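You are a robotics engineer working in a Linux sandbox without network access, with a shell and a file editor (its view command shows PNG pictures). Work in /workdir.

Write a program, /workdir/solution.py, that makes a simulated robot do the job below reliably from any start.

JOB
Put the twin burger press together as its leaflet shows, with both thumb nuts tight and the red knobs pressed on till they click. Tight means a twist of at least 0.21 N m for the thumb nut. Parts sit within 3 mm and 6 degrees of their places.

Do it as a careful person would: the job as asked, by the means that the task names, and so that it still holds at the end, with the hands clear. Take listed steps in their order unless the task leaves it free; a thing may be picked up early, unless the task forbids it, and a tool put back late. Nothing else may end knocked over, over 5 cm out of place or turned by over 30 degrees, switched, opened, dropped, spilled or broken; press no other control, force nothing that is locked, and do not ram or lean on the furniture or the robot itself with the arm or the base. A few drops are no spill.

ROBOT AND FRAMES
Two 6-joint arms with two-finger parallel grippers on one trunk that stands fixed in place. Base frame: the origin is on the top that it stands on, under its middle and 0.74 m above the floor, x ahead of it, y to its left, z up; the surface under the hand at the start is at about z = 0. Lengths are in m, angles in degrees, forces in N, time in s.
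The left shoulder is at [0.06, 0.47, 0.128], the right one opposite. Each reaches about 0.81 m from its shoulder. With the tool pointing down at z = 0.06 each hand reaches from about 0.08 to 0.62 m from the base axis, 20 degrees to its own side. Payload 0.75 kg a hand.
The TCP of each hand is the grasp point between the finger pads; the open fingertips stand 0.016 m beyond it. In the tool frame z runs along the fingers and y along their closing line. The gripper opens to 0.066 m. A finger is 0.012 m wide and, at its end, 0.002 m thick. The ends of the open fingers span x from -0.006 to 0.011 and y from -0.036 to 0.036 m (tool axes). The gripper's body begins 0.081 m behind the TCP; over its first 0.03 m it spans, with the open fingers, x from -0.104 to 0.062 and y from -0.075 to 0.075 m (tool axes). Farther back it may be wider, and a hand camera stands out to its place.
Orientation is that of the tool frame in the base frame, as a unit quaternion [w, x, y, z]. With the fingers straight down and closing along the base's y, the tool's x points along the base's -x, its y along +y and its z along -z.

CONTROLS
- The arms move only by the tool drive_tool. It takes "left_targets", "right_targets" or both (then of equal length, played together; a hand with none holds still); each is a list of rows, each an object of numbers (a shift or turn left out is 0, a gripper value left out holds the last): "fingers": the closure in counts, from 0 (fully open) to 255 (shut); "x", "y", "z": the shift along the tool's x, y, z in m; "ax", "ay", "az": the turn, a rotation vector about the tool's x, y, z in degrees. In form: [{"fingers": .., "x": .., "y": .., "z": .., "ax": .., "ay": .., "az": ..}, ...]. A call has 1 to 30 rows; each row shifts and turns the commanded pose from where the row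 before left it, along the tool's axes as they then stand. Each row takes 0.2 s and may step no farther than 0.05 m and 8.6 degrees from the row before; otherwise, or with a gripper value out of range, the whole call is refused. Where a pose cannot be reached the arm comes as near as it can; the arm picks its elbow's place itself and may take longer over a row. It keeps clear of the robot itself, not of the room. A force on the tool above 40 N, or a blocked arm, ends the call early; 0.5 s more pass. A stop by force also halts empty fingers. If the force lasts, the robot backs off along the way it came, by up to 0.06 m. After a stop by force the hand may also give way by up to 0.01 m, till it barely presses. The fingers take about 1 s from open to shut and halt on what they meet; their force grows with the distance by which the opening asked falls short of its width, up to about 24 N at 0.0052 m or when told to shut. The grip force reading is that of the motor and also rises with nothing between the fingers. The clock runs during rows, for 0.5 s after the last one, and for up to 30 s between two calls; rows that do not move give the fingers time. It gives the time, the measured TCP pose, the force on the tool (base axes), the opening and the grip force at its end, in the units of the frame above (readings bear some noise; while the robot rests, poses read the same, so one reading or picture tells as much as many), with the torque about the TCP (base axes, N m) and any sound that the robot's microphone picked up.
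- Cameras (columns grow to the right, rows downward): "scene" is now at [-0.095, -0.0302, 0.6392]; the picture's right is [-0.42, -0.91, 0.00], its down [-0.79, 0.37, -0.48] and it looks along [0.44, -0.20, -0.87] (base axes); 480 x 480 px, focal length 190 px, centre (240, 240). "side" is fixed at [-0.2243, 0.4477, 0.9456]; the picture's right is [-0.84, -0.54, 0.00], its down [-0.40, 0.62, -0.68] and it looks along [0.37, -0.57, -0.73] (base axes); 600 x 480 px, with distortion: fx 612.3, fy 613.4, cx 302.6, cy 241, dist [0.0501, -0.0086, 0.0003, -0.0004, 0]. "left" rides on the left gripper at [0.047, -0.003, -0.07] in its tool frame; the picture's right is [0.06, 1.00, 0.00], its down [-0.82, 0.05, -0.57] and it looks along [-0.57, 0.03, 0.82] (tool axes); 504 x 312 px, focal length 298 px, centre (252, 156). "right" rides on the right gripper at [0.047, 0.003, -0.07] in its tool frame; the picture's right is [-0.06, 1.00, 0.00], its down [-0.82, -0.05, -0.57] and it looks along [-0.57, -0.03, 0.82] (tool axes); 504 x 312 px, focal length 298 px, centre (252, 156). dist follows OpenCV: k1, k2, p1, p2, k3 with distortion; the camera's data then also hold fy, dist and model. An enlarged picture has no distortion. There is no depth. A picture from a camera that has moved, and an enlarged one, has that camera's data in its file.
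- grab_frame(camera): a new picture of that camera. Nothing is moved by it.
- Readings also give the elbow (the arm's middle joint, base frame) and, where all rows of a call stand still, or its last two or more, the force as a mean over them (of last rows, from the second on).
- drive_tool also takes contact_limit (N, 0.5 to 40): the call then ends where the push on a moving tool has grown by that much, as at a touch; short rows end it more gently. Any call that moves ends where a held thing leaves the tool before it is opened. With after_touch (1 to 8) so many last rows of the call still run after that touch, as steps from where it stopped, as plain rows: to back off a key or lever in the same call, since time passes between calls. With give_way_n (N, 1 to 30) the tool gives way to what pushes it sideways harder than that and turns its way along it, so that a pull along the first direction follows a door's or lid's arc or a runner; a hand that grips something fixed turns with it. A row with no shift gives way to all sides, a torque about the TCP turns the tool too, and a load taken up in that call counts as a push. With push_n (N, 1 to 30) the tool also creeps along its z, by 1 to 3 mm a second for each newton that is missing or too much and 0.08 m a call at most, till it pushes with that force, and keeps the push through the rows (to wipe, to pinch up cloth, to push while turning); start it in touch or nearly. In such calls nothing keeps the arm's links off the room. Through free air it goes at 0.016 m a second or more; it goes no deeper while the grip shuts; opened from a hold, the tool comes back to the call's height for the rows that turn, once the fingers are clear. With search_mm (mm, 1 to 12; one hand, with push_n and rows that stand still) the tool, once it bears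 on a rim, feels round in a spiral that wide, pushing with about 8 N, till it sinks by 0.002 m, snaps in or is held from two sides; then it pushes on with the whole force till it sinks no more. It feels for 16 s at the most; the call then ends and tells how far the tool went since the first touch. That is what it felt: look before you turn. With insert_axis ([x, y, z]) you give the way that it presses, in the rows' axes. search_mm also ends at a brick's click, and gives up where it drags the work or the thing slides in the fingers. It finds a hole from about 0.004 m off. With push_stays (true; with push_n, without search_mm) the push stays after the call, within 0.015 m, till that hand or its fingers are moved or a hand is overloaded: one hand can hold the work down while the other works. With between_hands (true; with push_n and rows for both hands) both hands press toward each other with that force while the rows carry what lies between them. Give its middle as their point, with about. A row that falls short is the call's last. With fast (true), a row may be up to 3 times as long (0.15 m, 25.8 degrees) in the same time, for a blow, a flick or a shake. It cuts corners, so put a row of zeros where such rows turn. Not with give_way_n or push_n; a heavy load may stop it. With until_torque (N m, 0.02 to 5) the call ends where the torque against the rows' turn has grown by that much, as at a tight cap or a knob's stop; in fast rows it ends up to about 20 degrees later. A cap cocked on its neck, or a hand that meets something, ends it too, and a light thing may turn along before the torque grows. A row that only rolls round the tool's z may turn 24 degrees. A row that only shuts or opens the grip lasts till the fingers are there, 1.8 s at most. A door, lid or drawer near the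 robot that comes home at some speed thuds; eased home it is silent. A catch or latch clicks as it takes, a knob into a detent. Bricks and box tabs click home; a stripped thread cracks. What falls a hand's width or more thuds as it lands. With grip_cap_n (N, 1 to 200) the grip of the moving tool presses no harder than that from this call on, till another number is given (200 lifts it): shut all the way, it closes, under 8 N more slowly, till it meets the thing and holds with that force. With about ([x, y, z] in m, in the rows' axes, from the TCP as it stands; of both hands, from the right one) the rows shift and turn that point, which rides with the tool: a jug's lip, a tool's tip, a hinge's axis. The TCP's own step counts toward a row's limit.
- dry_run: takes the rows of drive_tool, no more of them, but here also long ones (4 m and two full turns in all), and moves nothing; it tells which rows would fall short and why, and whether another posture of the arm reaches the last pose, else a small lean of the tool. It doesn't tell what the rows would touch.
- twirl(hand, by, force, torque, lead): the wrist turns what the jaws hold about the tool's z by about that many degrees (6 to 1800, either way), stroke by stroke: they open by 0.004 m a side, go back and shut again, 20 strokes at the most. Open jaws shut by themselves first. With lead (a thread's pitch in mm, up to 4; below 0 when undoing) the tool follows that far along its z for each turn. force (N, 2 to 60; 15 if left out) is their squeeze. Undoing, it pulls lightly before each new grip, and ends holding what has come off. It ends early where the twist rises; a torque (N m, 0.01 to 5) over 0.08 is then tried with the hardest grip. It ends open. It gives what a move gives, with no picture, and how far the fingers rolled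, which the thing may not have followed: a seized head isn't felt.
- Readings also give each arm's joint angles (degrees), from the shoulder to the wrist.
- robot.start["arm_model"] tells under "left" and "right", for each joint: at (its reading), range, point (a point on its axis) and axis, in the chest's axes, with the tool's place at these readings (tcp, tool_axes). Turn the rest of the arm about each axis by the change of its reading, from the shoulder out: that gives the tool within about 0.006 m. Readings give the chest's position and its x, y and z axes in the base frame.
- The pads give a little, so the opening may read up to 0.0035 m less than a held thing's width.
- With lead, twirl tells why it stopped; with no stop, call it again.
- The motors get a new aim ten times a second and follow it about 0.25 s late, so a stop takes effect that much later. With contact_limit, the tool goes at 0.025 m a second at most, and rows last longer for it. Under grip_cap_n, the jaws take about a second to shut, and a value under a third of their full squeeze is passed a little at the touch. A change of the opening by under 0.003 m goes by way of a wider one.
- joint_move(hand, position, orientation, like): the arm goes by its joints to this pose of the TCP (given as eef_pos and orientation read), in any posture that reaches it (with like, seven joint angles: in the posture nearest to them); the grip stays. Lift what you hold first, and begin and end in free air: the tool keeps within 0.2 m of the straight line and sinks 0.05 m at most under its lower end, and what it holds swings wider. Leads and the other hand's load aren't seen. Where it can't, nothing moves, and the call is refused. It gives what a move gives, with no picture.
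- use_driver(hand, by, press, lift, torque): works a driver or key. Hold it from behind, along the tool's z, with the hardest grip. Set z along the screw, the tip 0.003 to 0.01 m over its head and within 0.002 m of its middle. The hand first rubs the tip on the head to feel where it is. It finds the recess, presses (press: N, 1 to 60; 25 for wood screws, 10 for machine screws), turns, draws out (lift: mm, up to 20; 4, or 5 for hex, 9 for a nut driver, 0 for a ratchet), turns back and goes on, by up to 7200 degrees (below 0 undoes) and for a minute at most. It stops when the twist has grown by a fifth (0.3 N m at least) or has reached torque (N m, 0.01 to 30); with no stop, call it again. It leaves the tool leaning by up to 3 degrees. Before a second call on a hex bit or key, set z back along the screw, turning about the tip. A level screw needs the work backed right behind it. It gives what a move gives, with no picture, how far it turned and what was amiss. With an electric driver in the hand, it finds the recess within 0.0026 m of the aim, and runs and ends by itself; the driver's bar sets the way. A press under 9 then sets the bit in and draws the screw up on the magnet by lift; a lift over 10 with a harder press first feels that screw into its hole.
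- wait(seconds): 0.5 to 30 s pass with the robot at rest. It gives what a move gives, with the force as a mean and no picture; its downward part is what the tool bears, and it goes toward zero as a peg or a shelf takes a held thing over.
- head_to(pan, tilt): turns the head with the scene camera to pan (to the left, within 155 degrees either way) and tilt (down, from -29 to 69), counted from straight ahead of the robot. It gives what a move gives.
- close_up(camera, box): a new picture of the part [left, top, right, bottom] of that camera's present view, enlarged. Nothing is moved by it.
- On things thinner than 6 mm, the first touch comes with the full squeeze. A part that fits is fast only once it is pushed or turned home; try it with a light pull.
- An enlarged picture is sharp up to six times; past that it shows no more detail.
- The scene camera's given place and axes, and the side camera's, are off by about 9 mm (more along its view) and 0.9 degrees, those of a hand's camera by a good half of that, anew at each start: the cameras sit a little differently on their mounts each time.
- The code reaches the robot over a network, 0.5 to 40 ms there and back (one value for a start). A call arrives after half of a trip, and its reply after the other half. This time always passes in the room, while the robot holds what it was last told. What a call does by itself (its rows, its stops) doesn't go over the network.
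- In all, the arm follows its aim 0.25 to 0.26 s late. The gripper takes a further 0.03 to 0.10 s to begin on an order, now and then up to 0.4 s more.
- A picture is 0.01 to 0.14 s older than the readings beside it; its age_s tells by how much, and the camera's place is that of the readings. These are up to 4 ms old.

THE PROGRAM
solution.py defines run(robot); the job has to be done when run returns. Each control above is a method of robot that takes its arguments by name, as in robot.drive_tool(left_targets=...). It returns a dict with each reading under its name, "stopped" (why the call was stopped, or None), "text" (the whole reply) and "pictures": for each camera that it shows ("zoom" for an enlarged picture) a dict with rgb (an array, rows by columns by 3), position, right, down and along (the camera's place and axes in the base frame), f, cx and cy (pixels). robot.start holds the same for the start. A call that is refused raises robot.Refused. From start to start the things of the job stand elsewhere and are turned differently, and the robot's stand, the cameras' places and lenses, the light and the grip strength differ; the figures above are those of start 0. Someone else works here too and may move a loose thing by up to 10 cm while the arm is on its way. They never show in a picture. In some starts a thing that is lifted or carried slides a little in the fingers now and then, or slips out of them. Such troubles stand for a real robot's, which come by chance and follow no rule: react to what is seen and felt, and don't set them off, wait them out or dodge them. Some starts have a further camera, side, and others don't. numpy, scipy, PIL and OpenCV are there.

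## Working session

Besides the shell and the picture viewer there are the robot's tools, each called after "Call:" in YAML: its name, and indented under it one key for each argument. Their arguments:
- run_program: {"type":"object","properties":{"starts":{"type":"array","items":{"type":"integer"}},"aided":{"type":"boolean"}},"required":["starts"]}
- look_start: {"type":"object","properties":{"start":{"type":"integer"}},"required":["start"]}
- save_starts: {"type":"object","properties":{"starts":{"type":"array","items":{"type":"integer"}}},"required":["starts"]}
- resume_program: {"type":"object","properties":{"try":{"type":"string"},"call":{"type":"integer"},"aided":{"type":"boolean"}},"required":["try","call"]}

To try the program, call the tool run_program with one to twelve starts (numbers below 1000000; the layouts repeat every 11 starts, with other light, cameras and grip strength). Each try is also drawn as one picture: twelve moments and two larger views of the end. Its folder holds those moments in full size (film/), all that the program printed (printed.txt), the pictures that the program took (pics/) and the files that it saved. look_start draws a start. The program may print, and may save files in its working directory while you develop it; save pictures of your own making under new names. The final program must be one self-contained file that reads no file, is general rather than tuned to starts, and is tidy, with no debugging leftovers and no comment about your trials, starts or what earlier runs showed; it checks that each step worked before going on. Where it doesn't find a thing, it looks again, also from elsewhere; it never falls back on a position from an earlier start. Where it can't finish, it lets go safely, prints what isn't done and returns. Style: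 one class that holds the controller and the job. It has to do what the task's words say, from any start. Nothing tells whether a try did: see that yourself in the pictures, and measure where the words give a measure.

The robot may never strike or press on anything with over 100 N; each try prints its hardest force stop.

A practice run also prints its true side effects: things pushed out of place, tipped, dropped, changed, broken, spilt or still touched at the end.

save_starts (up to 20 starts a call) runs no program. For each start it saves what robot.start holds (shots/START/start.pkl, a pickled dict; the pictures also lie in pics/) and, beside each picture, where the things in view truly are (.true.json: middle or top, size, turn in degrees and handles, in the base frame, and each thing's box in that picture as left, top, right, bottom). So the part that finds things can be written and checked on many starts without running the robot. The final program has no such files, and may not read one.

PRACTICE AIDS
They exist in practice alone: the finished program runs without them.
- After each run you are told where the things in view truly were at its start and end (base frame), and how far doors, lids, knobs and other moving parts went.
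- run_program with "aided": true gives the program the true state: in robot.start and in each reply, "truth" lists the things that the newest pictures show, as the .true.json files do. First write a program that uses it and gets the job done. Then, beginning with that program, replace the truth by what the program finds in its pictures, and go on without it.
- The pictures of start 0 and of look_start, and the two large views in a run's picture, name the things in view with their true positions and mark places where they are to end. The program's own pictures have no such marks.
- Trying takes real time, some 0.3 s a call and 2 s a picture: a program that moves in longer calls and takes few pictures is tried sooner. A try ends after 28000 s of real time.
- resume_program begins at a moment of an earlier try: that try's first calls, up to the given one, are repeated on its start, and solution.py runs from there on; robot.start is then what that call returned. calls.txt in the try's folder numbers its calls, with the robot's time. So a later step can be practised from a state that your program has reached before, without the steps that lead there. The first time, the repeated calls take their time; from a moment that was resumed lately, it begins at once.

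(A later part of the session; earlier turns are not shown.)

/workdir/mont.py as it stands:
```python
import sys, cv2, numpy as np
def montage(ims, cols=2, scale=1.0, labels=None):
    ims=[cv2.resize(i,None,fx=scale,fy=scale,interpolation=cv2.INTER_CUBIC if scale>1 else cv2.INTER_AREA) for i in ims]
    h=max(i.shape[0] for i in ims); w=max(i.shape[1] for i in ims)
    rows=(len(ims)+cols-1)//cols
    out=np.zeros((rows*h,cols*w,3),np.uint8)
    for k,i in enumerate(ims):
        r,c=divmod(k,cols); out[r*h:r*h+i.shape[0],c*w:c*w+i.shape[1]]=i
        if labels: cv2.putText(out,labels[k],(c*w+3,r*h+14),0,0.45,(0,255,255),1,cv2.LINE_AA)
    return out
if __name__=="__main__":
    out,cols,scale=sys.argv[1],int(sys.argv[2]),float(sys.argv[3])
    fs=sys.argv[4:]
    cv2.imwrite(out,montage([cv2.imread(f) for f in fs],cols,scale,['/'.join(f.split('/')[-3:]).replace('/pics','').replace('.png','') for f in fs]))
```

View /workdir/tmp/a.png

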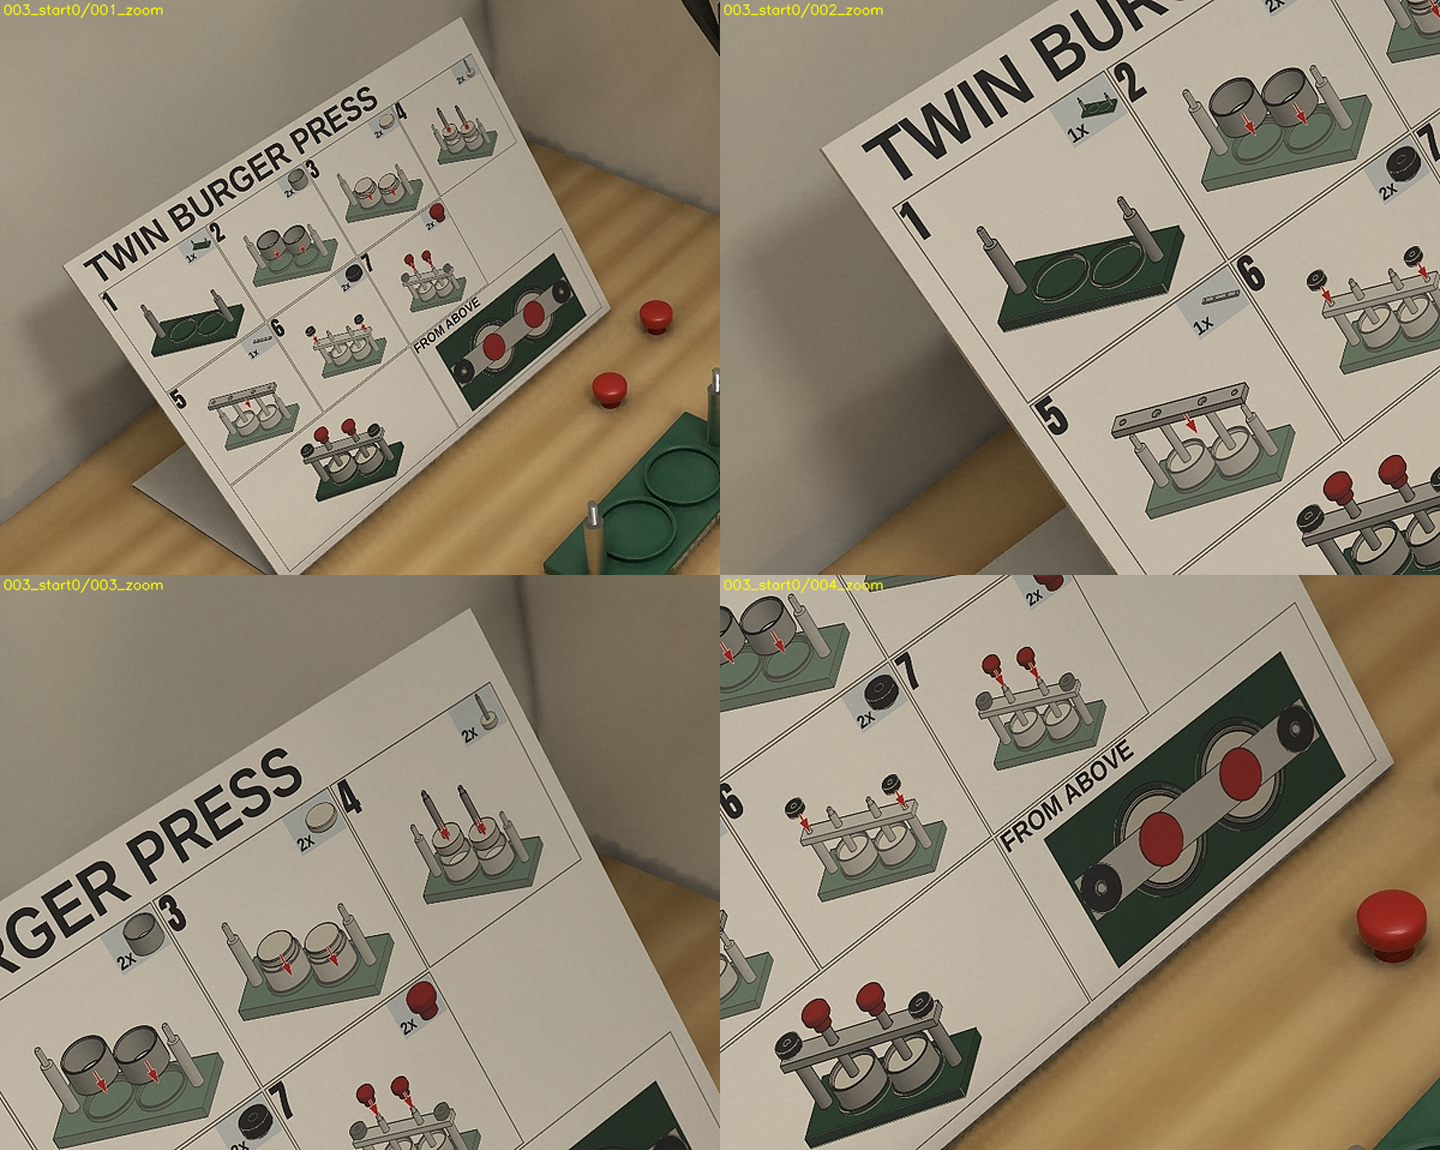

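View /workdir/tmp/b.png

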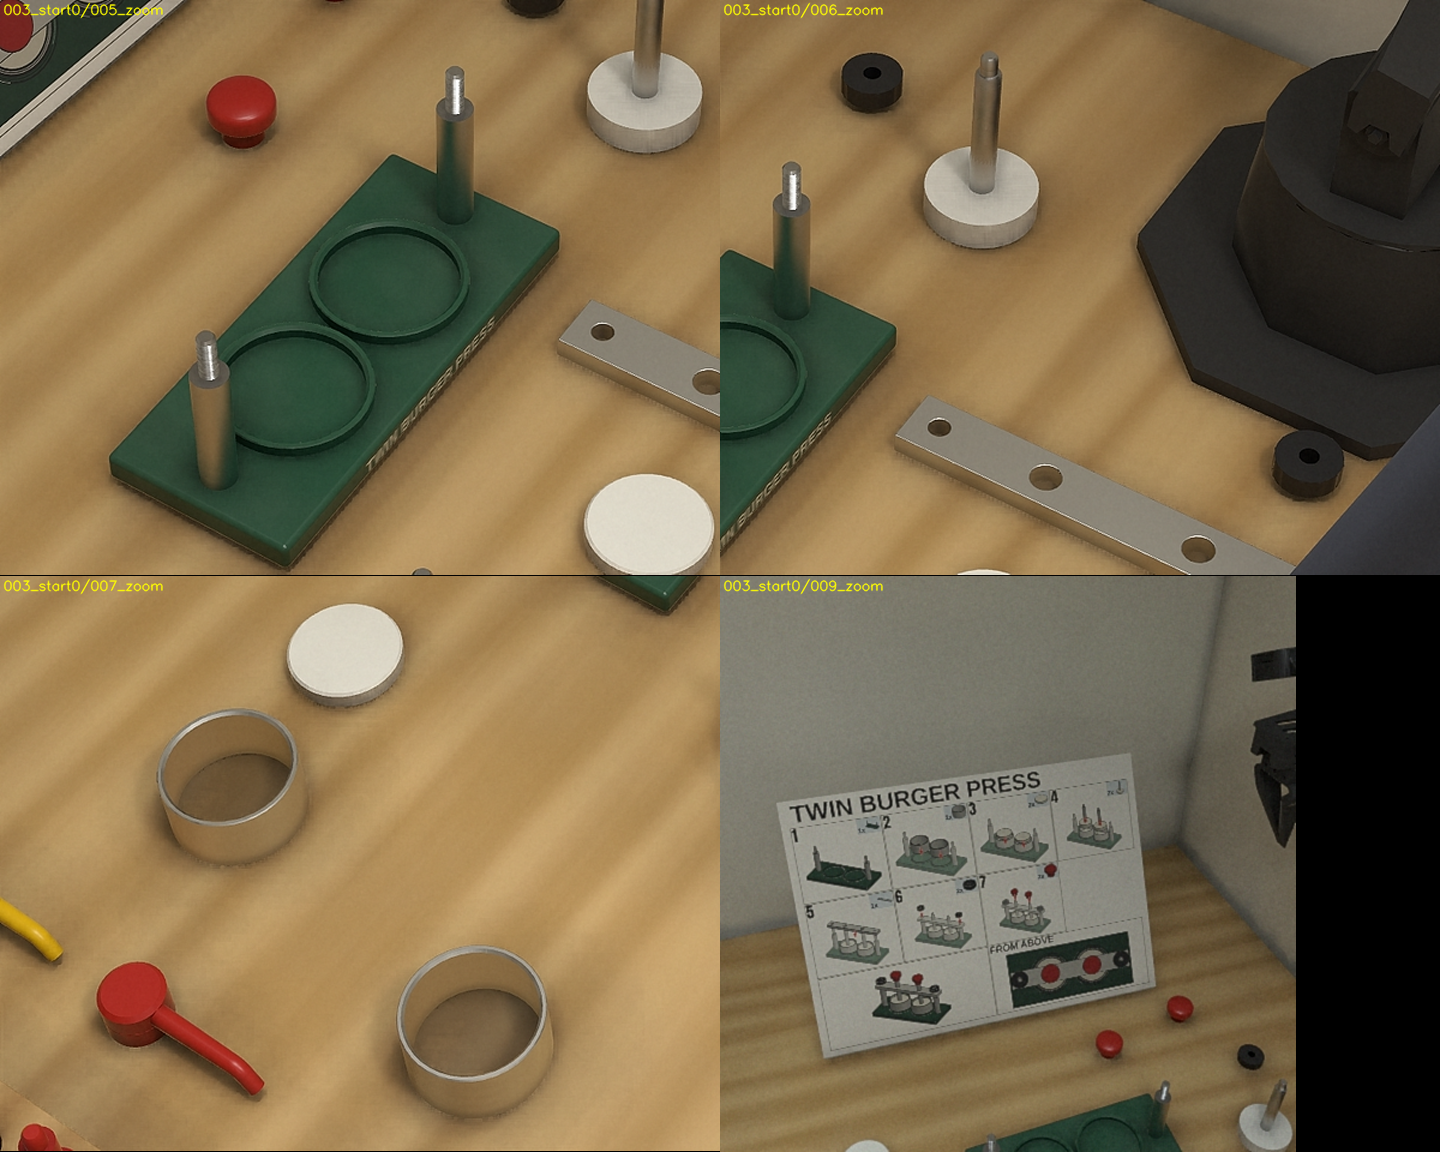

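View /workdir/tmp/c.png

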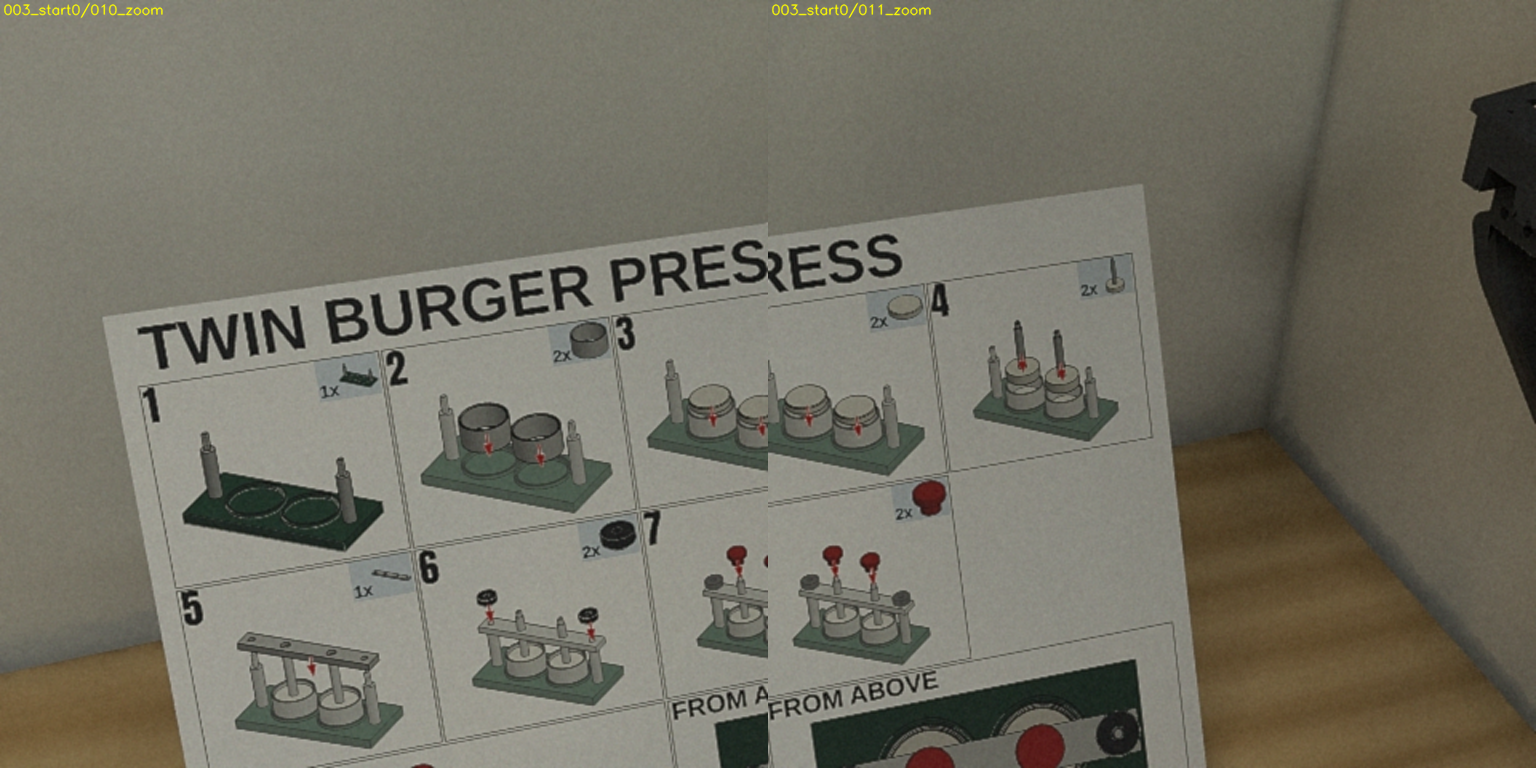

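```bash
cd /workdir; python3 mont.py tmp/a.png 4 0.9 $(for i in 0 1 2 3 4 5 6 7 8 9 10 11; do echo shots/$i/pics/000_scene.png; done); python3 - <<'EOF'
import json,pickle,glob,numpy as np
for s in range(20):
    d=pickle.load(open(f'shots/{s}/start.pkl','rb'))
    th={}
    for f in glob.glob(f'shots/{s}/pics/*.true.json'):
        for t in json.load(open(f))['things']:
            th[(t['name'],tuple(t['centre']))]=t
    print('START',s,'L',d['left_eef_pos'],'R',d['right_eef_pos'],list(d['pictures']),d['head pan, tilt'], 'f',[p['f'] for p in d['pictures'].values()], d['pictures']['scene']['position'])
    if s<13:
      for k in sorted(th):
        t=th[k]; print('   ',t['name'],t['centre'][:2],t['yaw'] if t['name'] in('press base','press bridge') or 'leaf' in t['name'] else '', t['size'] if s<2 else '', end=';')
      print()
EOF
```

```text
START 0 L [0.3961, 0.4704, 0.2048] R [0.3414, -0.4575, 0.3216] ['scene', 'right', 'left', 'side'] [-24.9, 61.0] f [190.5, 298.2, 298.2, 612.3] [-0.095  -0.0302  0.6392]
    mould disc [0.109, -0.2]  [0.052, 0.052, 0.01];    mould disc [0.33, -0.006]  [0.052, 0.052, 0.01];    mould ring [0.159, 0.114]  [0.06, 0.06, 0.032];    mould ring [0.319, 0.08]  [0.06, 0.06, 0.032];    mustard jar [0.29, 0.565]  [0.056, 0.056, 0.106];    press base [0.265, -0.21] -90.0 [0.21, 0.09, 0.102];    press bridge [0.089, -0.279] -180.0 [0.204, 0.028, 0.01];    press plunger [0.136, -0.077]  [0.052, 0.052, 0.094];    press plunger [0.235, -0.411]  [0.052, 0.052, 0.094];    pump barrel [0.369, 0.265]  [0.038, 0.038, 0.121];    pump stand [0.283, 0.41]  [0.164, 0.131, 0.04];    push knob [0.382, -0.3]  [0.032, 0.032, 0.026];    push knob [0.403, -0.405]  [0.032, 0.032, 0.026];    sauce pump leaflet [0.599, 0.41] -90.0 [0.42, 0.193, 0.265];    thumb nut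 [0.036, -0.345]  [0.03, 0.03, 0.015];    thumb nut [0.318, -0.45]  [0.03, 0.03, 0.015];
START 1 L [0.2898, 0.0173, 0.2174] R [0.3892, -0.34, 0.2202] ['scene', 'right', 'left', 'side'] [-22.1, 60.6] f [207.4, 298.2, 298.2, 522.9] [-0.0931 -0.0271  0.6397]
    burger press leaflet [0.566, -0.174] -93.0 [0.42, 0.193, 0.265];    mould disc [0.191, 0.076]  [0.052, 0.052, 0.01];    mould disc [0.385, 0.095]  [0.052, 0.052, 0.01];    mould ring [0.278, 0.097]  [0.06, 0.06, 0.032];    mould ring [0.397, -0.037]  [0.06, 0.06, 0.032];    press base [0.26, -0.176] -92.0 [0.21, 0.09, 0.102];    press bridge [0.058, -0.16] 148.0 [0.204, 0.028, 0.01];    press plunger [0.173, -0.36]  [0.052, 0.052, 0.094];    press plunger [0.231, -0.479]  [0.052, 0.052, 0.094];    pump barrel [0.321, 0.265]  [0.038, 0.038, 0.121];    pump spout [0.259, 0.178]  [0.028, 0.081, 0.022];    pump spout [0.369, 0.178]  [0.028, 0.081, 0.022];    push knob [0.301, -0.332]  [0.032, 0.032, 0.026];    push knob [0.352, -0.465]  [0.032, 0.032, 0.026];    thumb nut [0.047, -0.338]  [0.03, 0.03, 0.015];    thumb nut [0.347, -0.194]  [0.03, 0.03, 0.015];
START 2 L [0.396, 0.4699, 0.2046] R [0.3956, -0.4704, 0.2039] ['scene', 'right', 'left', 'side'] [-32.1, 63.3] f [216.7, 298.2, 298.2, 633.3] [-0.102  -0.0364  0.6364]
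    drip pan [0.216, 0.36]  ;    mould disc [0.224, -0.186]  ;    mould disc [0.394, 0.007]  ;    mould ring [0.149, -0.043]  ;    mould ring [0.22, 0.054]  ;    press base [0.34, -0.202] 96.0 ;    press bridge [0.037, -0.3] 86.0 ;    press plunger [0.16, -0.573]  ;    press plunger [0.165, -0.402]  ;    pump barrel [0.371, 0.215]  ;    pump barrel [0.419, 0.215]  ;    pump stand [0.333, 0.36]  ;    push knob [0.2, -0.334]  ;    push knob [0.326, -0.507]  ;    thumb nut [0.39, -0.478]  ;    thumb nut [0.486, -0.439]  ;
START 3 L [0.396, 0.4699, 0.2496] R [0.3951, -0.4127, 0.2545] ['scene', 'right', 'left', 'side'] [-20.9, 56.3] f [212.7, 298.2, 298.2, 633.3] [-0.0872 -0.0278  0.6454]
    mould disc [0.087, -0.132]  ;    mould disc [0.095, 0.016]  ;    mould ring [0.082, -0.3]  ;    mould ring [0.359, -0.244]  ;    mustard jar [0.29, 0.565]  ;    press base [0.239, -0.25] -85.0 ;    press bridge [0.316, 0.026] -33.0 ;    press plunger [0.268, -0.455]  ;    press plunger [0.375, -0.145]  ;    pump barrel [0.369, 0.265]  ;    pump stand [0.283, 0.41]  ;    push knob [0.335, -0.368]  ;    push knob [0.37, -0.449]  ;    sauce pump leaflet [0.599, 0.41] -90.0 ;    thumb nut [0.184, -0.514]  ;    thumb nut [0.304, -0.531]  ;
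START 4 L [0.2899, 0.0138, 0.2179] R [0.3091, -0.282, 0.3416] ['scene', 'right', 'left', 'side'] [-20.9, 60.9] f [188.7, 298.2, 298.2, 581.7] [-0.0929 -0.0256  0.6393]
    mould disc [0.22, 0.095]  ;    mould disc [0.32, 0.099]  ;    mould ring [0.328, 0.001]  ;    mould ring [0.357, -0.303]  ;    press base [0.192, -0.173] -16.0 ;    press bridge [0.398, -0.017] -87.0 ;    press plunger [0.108, -0.301]  ;    press plunger [0.212, -0.021]  ;    pump plunger [0.275, 0.265]  ;    pump plunger [0.323, 0.265]  ;    pump spout [0.309, 0.178]  ;    push knob [0.198, -0.426]  ;    push knob [0.495, -0.429]  ;    thumb nut [0.005, -0.355]  ;    thumb nut [0.323, -0.485]  ;    valve ball [0.217, 0.217]  ;
START 5 L [0.3963, 0.4698, 0.2045] R [0.3957, -0.4708, 0.2045] ['scene', 'right', 'left', 'side'] [-31.2, 58.9] f [233.1, 298.2, 298.2, 633.3] [-0.0963 -0.0385  0.6418]
    ketchup jar [0.24, 0.515]  ;    mould disc [0.195, 0.071]  ;    mould disc [0.396, -0.114]  ;    mould ring [0.074, -0.094]  ;    mould ring [0.24, -0.064]  ;    mustard jar [0.34, 0.515]  ;    press base [0.223, -0.216] -5.0 ;    press bridge [0.408, -0.284] -75.0 ;    press plunger [0.148, -0.379]  ;    press plunger [0.387, -0.47]  ;    pump barrel [0.419, 0.215]  ;    pump stand [0.333, 0.36]  ;    push knob [0.195, -0.507]  ;    push knob [0.405, -0.585]  ;    thumb nut [0.234, -0.309]  ;    thumb nut [0.255, -0.419]  ;
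START 6 L [0.3958, 0.4704, 0.2047] R [0.3957, -0.4695, 0.2044] ['scene', 'right', 'left', 'side'] [-27.8, 56.7] f [220.6, 298.2, 298.2, 633.3] [-0.0917 -0.036   0.6448]
    mould disc [0.15, 0.115]  ;    mould disc [0.289, -0.005]  ;    mould ring [0.101, -0.288]  ;    mould ring [0.319, -0.104]  ;    mustard jar [0.34, 0.515]  ;    press base [0.303, -0.265] -93.0 ;    press bridge [0.212, -0.268] -89.0 ;    press plunger [0.158, -0.548]  ;    press plunger [0.311, -0.502]  ;    pump barrel [0.371, 0.215]  ;    pump barrel [0.419, 0.215]  ;    pump stand [0.333, 0.36]  ;    push knob [0.399, -0.364]  ;    push knob [0.499, -0.457]  ;    thumb nut [0.361, -0.42]  ;    thumb nut [0.401, -0.219]  ;
START 7 L [0.3959, 0.4707, 0.2047] R [0.3957, -0.4696, 0.2045] ['scene', 'right', 'left', 'side'] [-26.1, 56.8] f [210.7, 298.2, 298.2, 531.5] [-0.0906 -0.0339  0.6447]
    ketchup jar [0.24, 0.515]  ;    mould disc [0.234, -0.063]  ;    mould disc [0.358, 0.071]  ;    mould ring [0.071, -0.191]  ;    mould ring [0.415, -0.185]  ;    mustard jar [0.34, 0.515]  ;    press base [0.306, -0.248] -95.0 ;    press bridge [0.203, -0.233] -88.0 ;    press plunger [0.421, -0.475]  ;    press plunger [0.517, -0.5]  ;    pump barrel [0.419, 0.215]  ;    pump stand [0.333, 0.36]  ;    push knob [0.248, -0.572]  ;    push knob [0.415, -0.279]  ;    thumb nut [0.219, -0.429]  ;    thumb nut [0.43, -0.342]  ;
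START 8 L [0.2902, -0.006, 0.2176] R [0.3955, -0.4701, 0.2156] ['scene', 'right', 'left', 'side'] [-28.7, 58.7] f [234.1, 298.2, 298.2, 542.6] [-0.0944 -0.0359  0.6422]
    mould disc [0.297, 0.008]  ;    mould disc [0.432, -0.178]  ;    mould ring [0.39, -0.023]  ;    mould ring [0.437, -0.334]  ;    press base [0.211, -0.104] 1.0 ;    press bridge [0.085, -0.288] 87.0 ;    press plunger [0.23, -0.541]  ;    press plunger [0.312, -0.355]  ;    pump barrel [0.371, 0.215]  ;    pump plunger [0.275, 0.215]  ;    pump plunger [0.323, 0.215]  ;    pump spout [0.309, 0.128]  ;    push knob [0.184, -0.352]  ;    push knob [0.3, -0.28]  ;    thumb nut [0.201, -0.442]  ;    thumb nut [0.457, -0.443]  ;
START 9 L [0.2902, 0.0001, 0.2179] R [0.3075, -0.3389, 0.3169] ['scene', 'right', 'left', 'side'] [-23.1, 62.6] f [210.8, 298.2, 298.2, 577.5] [-0.0961 -0.0273  0.6373]
    mould disc [0.125, -0.038]  ;    mould disc [0.311, 0.075]  ;    mould ring [0.288, -0.062]  ;    mould ring [0.515, 0.013]  ;    press base [0.333, -0.275] -86.0 ;    press bridge [0.093, -0.167] 143.0 ;    press plunger [0.224, -0.427]  ;    press plunger [0.392, -0.506]  ;    pump plunger [0.275, 0.265]  ;    pump plunger [0.323, 0.265]  ;    pump spout [0.309, 0.178]  ;    pump spout [0.419, 0.178]  ;    push knob [0.158, -0.295]  ;    push knob [0.378, -0.429]  ;    thumb nut [0.244, -0.353]  ;    thumb nut [0.266, -0.514]  ;
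START 10 L [0.3964, 0.4706, 0.2508] R [0.3007, -0.3637, 0.2557] ['scene', 'right', 'left', 'side'] [-33.6, 65.9] f [181.7, 298.2, 298.2, 442.4] [-0.1061 -0.0359  0.6334]
    mould disc [0.059, -0.254]  ;    mould disc [0.092, 0.12]  ;    mould ring [0.355, -0.075]  ;    mould ring [0.37, -0.266]  ;    mustard jar [0.29, 0.565]  ;    press base [0.252, -0.171] -92.0 ;    press bridge [0.147, -0.105] 84.0 ;    press plunger [0.195, -0.537]  ;    press plunger [0.379, -0.415]  ;    pump barrel [0.369, 0.265]  ;    pump stand [0.283, 0.41]  ;    push knob [0.357, -0.524]  ;    push knob [0.459, -0.457]  ;    sauce pump leaflet [0.599, 0.41] -90.0 ;    thumb nut [0.19, -0.454]  ;    thumb nut [0.207, -0.35]  ;
START 11 L [0.3963, 0.4702, 0.2456] R [0.3247, -0.4049, 0.2499] ['scene', 'right', 'left', 'side'] [-24.6, 55.4] f [235.5, 298.2, 298.2, 633.3] [-0.0883 -0.0329  0.6465]
    mould disc [0.109, -0.2]  ;    mould disc [0.33, -0.006]  ;    mould ring [0.159, 0.114]  ;    mould ring [0.319, 0.08]  ;    mustard jar [0.29, 0.565]  ;    press base [0.265, -0.21] -90.0 ;    press bridge [0.089, -0.279] -180.0 ;    press plunger [0.136, -0.077]  ;    press plunger [0.235, -0.411]  ;    pump barrel [0.369, 0.265]  ;    pump stand [0.283, 0.41]  ;    push knob [0.382, -0.3]  ;    push knob [0.403, -0.405]  ;    sauce pump leaflet [0.599, 0.41] -90.0 ;    thumb nut [0.036, -0.345]  ;    thumb nut [0.318, -0.45]  ;
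START 12 L [0.353, 0.0327, 0.217] R [0.399, -0.3756, 0.2669] ['scene', 'right', 'left', 'side'] [-22.3, 65.9] f [240.8, 298.2, 298.2, 497.6] [-0.1    -0.0245  0.6334]
    mould disc [0.191, 0.076]  ;    mould disc [0.385, 0.095]  ;    mould ring [0.278, 0.097]  ;    mould ring [0.397, -0.037]  ;    press base [0.26, -0.176] -92.0 ;    press bridge [0.058, -0.16] 148.0 ;    press plunger [0.173, -0.36]  ;    press plunger [0.231, -0.479]  ;    pump barrel [0.321, 0.265]  ;    pump barrel [0.369, 0.265]  ;    pump spout [0.259, 0.178]  ;    pump spout [0.369, 0.178]  ;    push knob [0.301, -0.332]  ;    push knob [0.352, -0.465]  ;    thumb nut [0.047, -0.338]  ;    thumb nut [0.347, -0.194]  ;
START 13 L [0.3957, 0.4699, 0.2046] R [0.3956, -0.4706, 0.2039] ['scene', 'right', 'left', 'side'] [-32.1, 61.4] f [249.5, 298.2, 298.2, 633.3] [-0.0998 -0.0377  0.6386]
START 14 L [0.3962, 0.4701, 0.2604] R [0.297, -0.3818, 0.2649] ['scene', 'right', 'left', 'side'] [-27.2, 60.1] f [210.0, 298.2, 298.2, 633.3] [-0.0951 -0.0333  0.6403]
START 15 L [0.3954, 0.4703, 0.2042] R [0.3038, -0.288, 0.3383] ['scene', 'right', 'left', 'side'] [-29.2, 55.7] f [199.6, 298.2, 298.2, 621.9] [-0.0914 -0.0383  0.6462]
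START 16 L [0.2905, -0.0004, 0.2177] R [0.396, -0.4708, 0.2128] ['scene', 'right', 'left', 'side'] [-22.0, 60.8] f [227.5, 298.2, 298.2, 469.6] [-0.0933 -0.027   0.6395]
START 17 L [0.3958, 0.4706, 0.2047] R [0.3957, -0.4696, 0.2046] ['scene', 'right', 'left', 'side'] [-35.6, 63.0] f [187.6, 298.2, 298.2, 633.3] [-0.104  -0.0401  0.6367]
START 18 L [0.396, 0.4703, 0.2049] R [0.3959, -0.4695, 0.2045] ['scene', 'right', 'left', 'side'] [-27.7, 60.0] f [220.4, 298.2, 298.2, 633.3] [-0.0953 -0.034   0.6405]
START 19 L [0.3957, 0.4704, 0.2048] R [0.3956, -0.4698, 0.2044] ['scene', 'right', 'left', 'side'] [-32.5, 59.0] f [241.9, 298.2, 298.2, 520.9] [-0.0973 -0.0399  0.6417]
```

View /workdir/tmp/a.png

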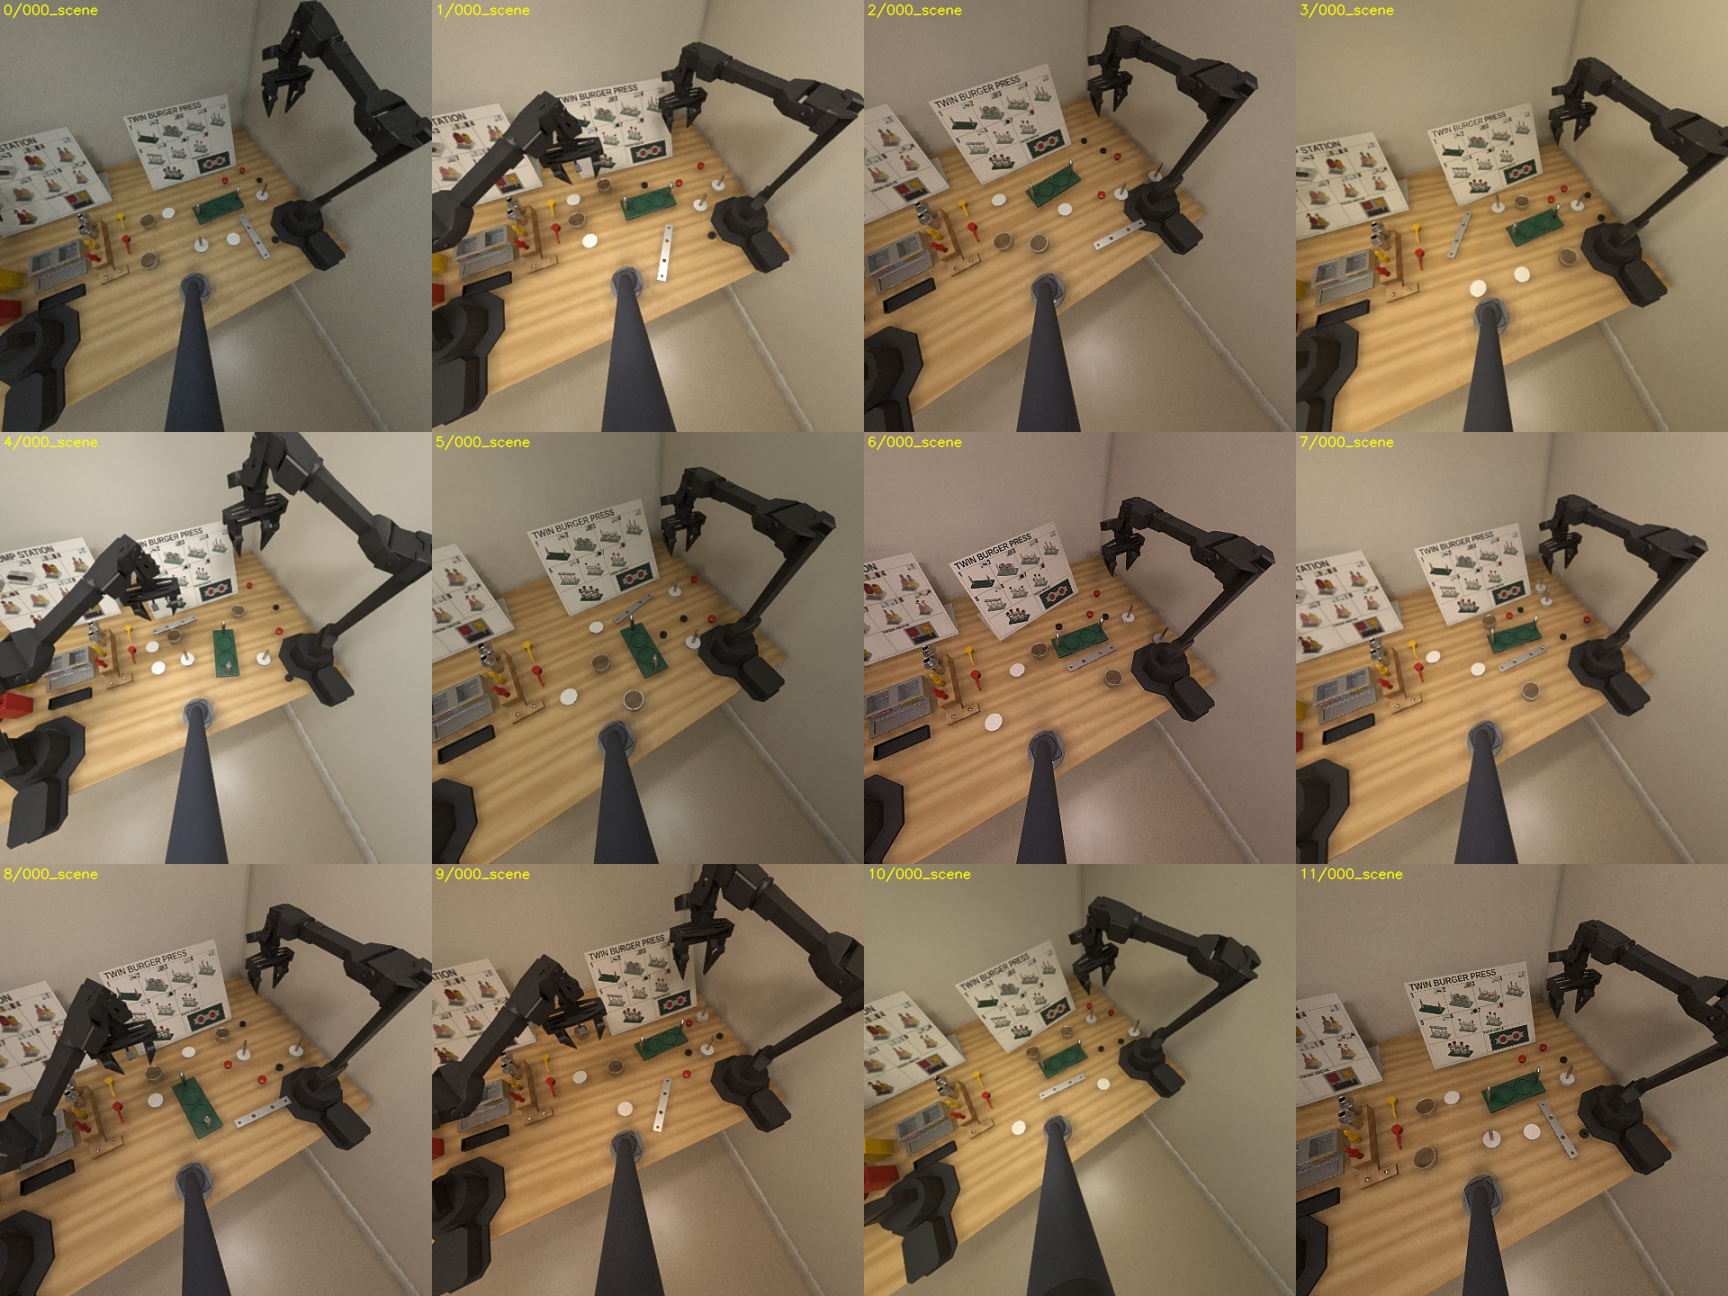

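```bash
cd /workdir; cat > solution.py <<'EOF'
import numpy as np, time, os, pickle
from scipy.spatial.transform import Rotation as Rot
def R_of(q): return Rot.from_quat([q[1],q[2],q[3],q[0]]).as_matrix()
def show(r,tag):
    print(tag, r['clock'], r['right_eef_pos'], r['right_orientation'], 'F',r['right_contact_force'], 'q',r['right_joint angles'], r['stopped'], list(r['pictures']))
def run(robot):
    print(os.getcwd(), os.listdir('.'), os.path.exists('/workdir/mont.py'), os.cpu_count())
    print([a for a in dir(robot) if not a.startswith('_')])
    print(robot.start.get('truth'))
    show(robot.start,'start')
    t=time.time()
    r=robot.drive_tool(right_targets=[{}]*2); show(r,'still'); print(r['text']); print(r.keys(), time.time()-t)
    r=robot.drive_tool(right_targets=[{'y':0.03,'x':0.012,'z':0.015}]*8); show(r,'mv'); print(time.time()-t)
    print(r.get('truth'))
    for i in range(3):
        r=robot.drive_tool(right_targets=[{}]*2); show(r,'still')
    print(time.time()-t)
    for ax in 'xyz':
        for s in (1,-1):
            for i in range(6):
                r=robot.drive_tool(right_targets=[{ax:0.001*s}]); show(r,f'{ax}{s}')
    print(time.time()-t)
    r=robot.grab_frame(camera='right'); print(r.keys(), r['text'], r.get('truth')); print(time.time()-t)
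    r=robot.close_up(camera='right',box=[168,0,336,104]); print(r['text'], r['pictures']['zoom']['rgb'].shape); print(time.time()-t)
    r=robot.close_up(camera='right',box=[168,0,268,100]); print(r['text'], r['pictures']['zoom']['rgb'].shape); print(time.time()-t)
    r=robot.dry_run(right_targets=[{'y':0.3},{'y':0.1},{'y':0.1}]); print(r['text'], r.keys())
    r=robot.wait(seconds=1); print(r['text'])
    r=robot.drive_tool(right_targets=[{'fingers':128}]); print(r['text'])
    r=robot.drive_tool(right_targets=[{'fingers':255}]); print(r['text'])
EOF
```

```text
(no output)
```

Call:
run_program:
  starts: [0]
  aided: true

```text
start 0: the program ran to its end; ended at 35 s after 48 calls; force stops 0; side effects: none; picture: runs/004_start0/film.png
truly, at the start (base frame, m): press base middle [0.265, -0.21, 0.051], turned -90.0 degrees; press bridge middle [0.089, -0.279, 0.005], turned -180.0 degrees; mould ring middle [0.319, 0.08, 0.016], turned -7.0 degrees; mould disc middle [0.33, -0.006, 0.005], turned 10.0 degrees; press plunger middle [0.136, -0.077, 0.047], turned 132.0 degrees; mould ring middle [0.159, 0.114, 0.016], turned -7.0 degrees; mould disc middle [0.109, -0.2, 0.005], turned -34.0 degrees; press plunger middle [0.235, -0.411, 0.047], turned -27.0 degrees; thumb nut middle [0.318, -0.45, 0.008], turned -168.0 degrees; push knob middle [0.382, -0.3, 0.013], turned -65.0 degrees; thumb nut middle [0.036, -0.345, 0.008], turned -17.0 degrees; push knob middle [0.403, -0.405, 0.013], turned 122.0 degrees; mustard jar middle [0.29, 0.565, 0.053], turned -93.0 degrees; pump stand middle [0.283, 0.41, 0.02], turned -90.0 degrees; sauce pump leaflet middle [0.599, 0.41, 0.133], turned -90.0 degrees; pump barrel middle [0.369, 0.265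, 0.067], turned 90.0 degrees
truly, at the end (base frame, m): press base middle [0.265, -0.21, 0.051], turned -90.0 degrees; press bridge middle [0.089, -0.279, 0.005], turned -180.0 degrees; mould ring middle [0.319, 0.08, 0.016], turned -7.0 degrees; mould disc middle [0.33, -0.006, 0.005], turned 10.0 degrees; press plunger middle [0.136, -0.077, 0.047], turned 132.0 degrees; mould ring middle [0.159, 0.114, 0.016], turned -7.0 degrees; mould disc middle [0.109, -0.2, 0.005], turned -34.0 degrees; press plunger middle [0.235, -0.411, 0.047], turned -27.0 degrees; thumb nut middle [0.318, -0.45, 0.008], turned -168.0 degrees; push knob middle [0.382, -0.3, 0.013], turned -65.0 degrees; thumb nut middle [0.036, -0.345, 0.008], turned -17.0 degrees; push knob middle [0.403, -0.405, 0.013], turned 122.0 degrees; mustard jar middle [0.29, 0.565, 0.053], turned -93.0 degrees; pump stand middle [0.283, 0.41, 0.02], turned -90.0 degrees; sauce pump leaflet middle [0.599, 0.41, 0.133], turned -90.0 degrees; pump barrel middle [0.369, 0.265, 0.067], turned 90.0 degrees
1]
left_mean force: [0.3, -0.08, 0.15]
left_ft_torque: [0.01, 0.0, 0.01]
left_grip_width: 0.066
left_gripper_force: 0.1
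left_joint angles: [0.0, -4.0, 0.0, 99.3, 0.1, 85.2, -0.2]
left_elbow: [0.0979, 0.4699, 0.431]
right_eef_pos: [0.2434, -0.2187, 0.1966]
right_orientation: [-0.004, -0.001, 1.0, -0.01]
right_contact_force: [-1.3, -1.2, -1.7]
right_mean force: [-0.65, -1.08, -1.73]
right_ft_torque: [0.06, -0.01, -0.05]
right_grip_width: 0.066
right_gripper_force: 0.0
right_joint angles: [54.1, -7.9, 0.0, 105.0, -0.3, 84.1, 54.0]
right_elbow: [0.07, -0.4559, 0.433]
chest position: [-0.0001, 0.0002, 0.1279]
chest axes: [[1.0, 0.0, 0.0], [0.0, 1.0, 0.0], [0.0, 0.0, 1.0]]
head pan, tilt: [-24.9, 61.0]
clock: 34.2
left_eef_pos: [0.3957, 0.47, 0.2043]
left_orientation: [-0.003, 0.001, 1.0, -0.001]
left_contact_force: [0.2, -0.2, 0.6]
left_mean force: [0.12, -0.03, -0.04]
left_ft_torque: [-0.01, 0.01, 0.0]
left_grip_width: 0.066
left_gripper_force: 0.0
left_joint angles: [0.0, -4.0, 0.0, 99.3, 0.1, 85.2, -0.2]
left_elbow: [0.0979, 0.4699, 0.431]
right_eef_pos: [0.244, -0.2187, 0.1967]
right_orientation: [-0.004, 0.0, 1.0, -0.009]
right_contact_force: [-0.3, -0.1, -0.7]
right_mean force: [-0.46, -0.14, -0.77]
right_ft_torque: [0.0, -0.01, -0.02]
right_grip_width: 0.0329
right_gripper_force: 0.0
right_joint angles: [53.9, -7.9, 0.0, 105.0, -0.2, 84.1, 53.8]
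right_elbow: [0.07, -0.4559, 0.433]
right joints allow a turn about the tool's z of: [120.0, -220.0]
chest position: [-0.0001, 0.0002, 0.1279]
chest axes: [[1.0, 0.0, 0.0], [0.0, 1.0, 0.0], [0.0, 0.0, 1.0]]
head pan, tilt: [-24.9, 61.0]
clock: 35.3
left_eef_pos: [0.3957, 0.47, 0.2043]
left_orientation: [-0.003, 0.001, 1.0, -0.001]
left_contact_force: [0.7, 0.6, 1.5]
left_mean force: [0.22, -0.1, 0.08]
left_ft_torque: [0.01, 0.05, 0.01]
left_grip_width: 0.066
left_gripper_force: 0.0
left_joint angles: [0.0, -4.0, 0.0, 99.3, 0.1, 85.2, -0.2]
left_elbow: [0.0979, 0.4699, 0.431]
right_eef_pos: [0.2437, -0.2196, 0.197]
right_orientation: [-0.004, 0.0, 1.0, -0.011]
right_contact_force: [-0.1, -1.7, -1.2]
right_mean force: [-0.27, -1.16, -1.51]
right_ft_torque: [0.08, 0.0, 0.0]
right_grip_width: 0.0
right_gripper_force: 18.7
right_joint angles: [54.0, -7.9, 0.0, 104.9, -0.3, 84.4, 53.9]
right_elbow: [0.07, -0.4559, 0.433]
right joints allow a turn about the tool's z of: [120.0, -220.0]
chest position: [-0.0001, 0.0002, 0.1279]
chest axes: [[1.0, 0.0, 0.0], [0.0, 1.0, 0.0], [0.0, 0.0, 1.0]]
head pan, tilt: [-24.9, 61.0]
```

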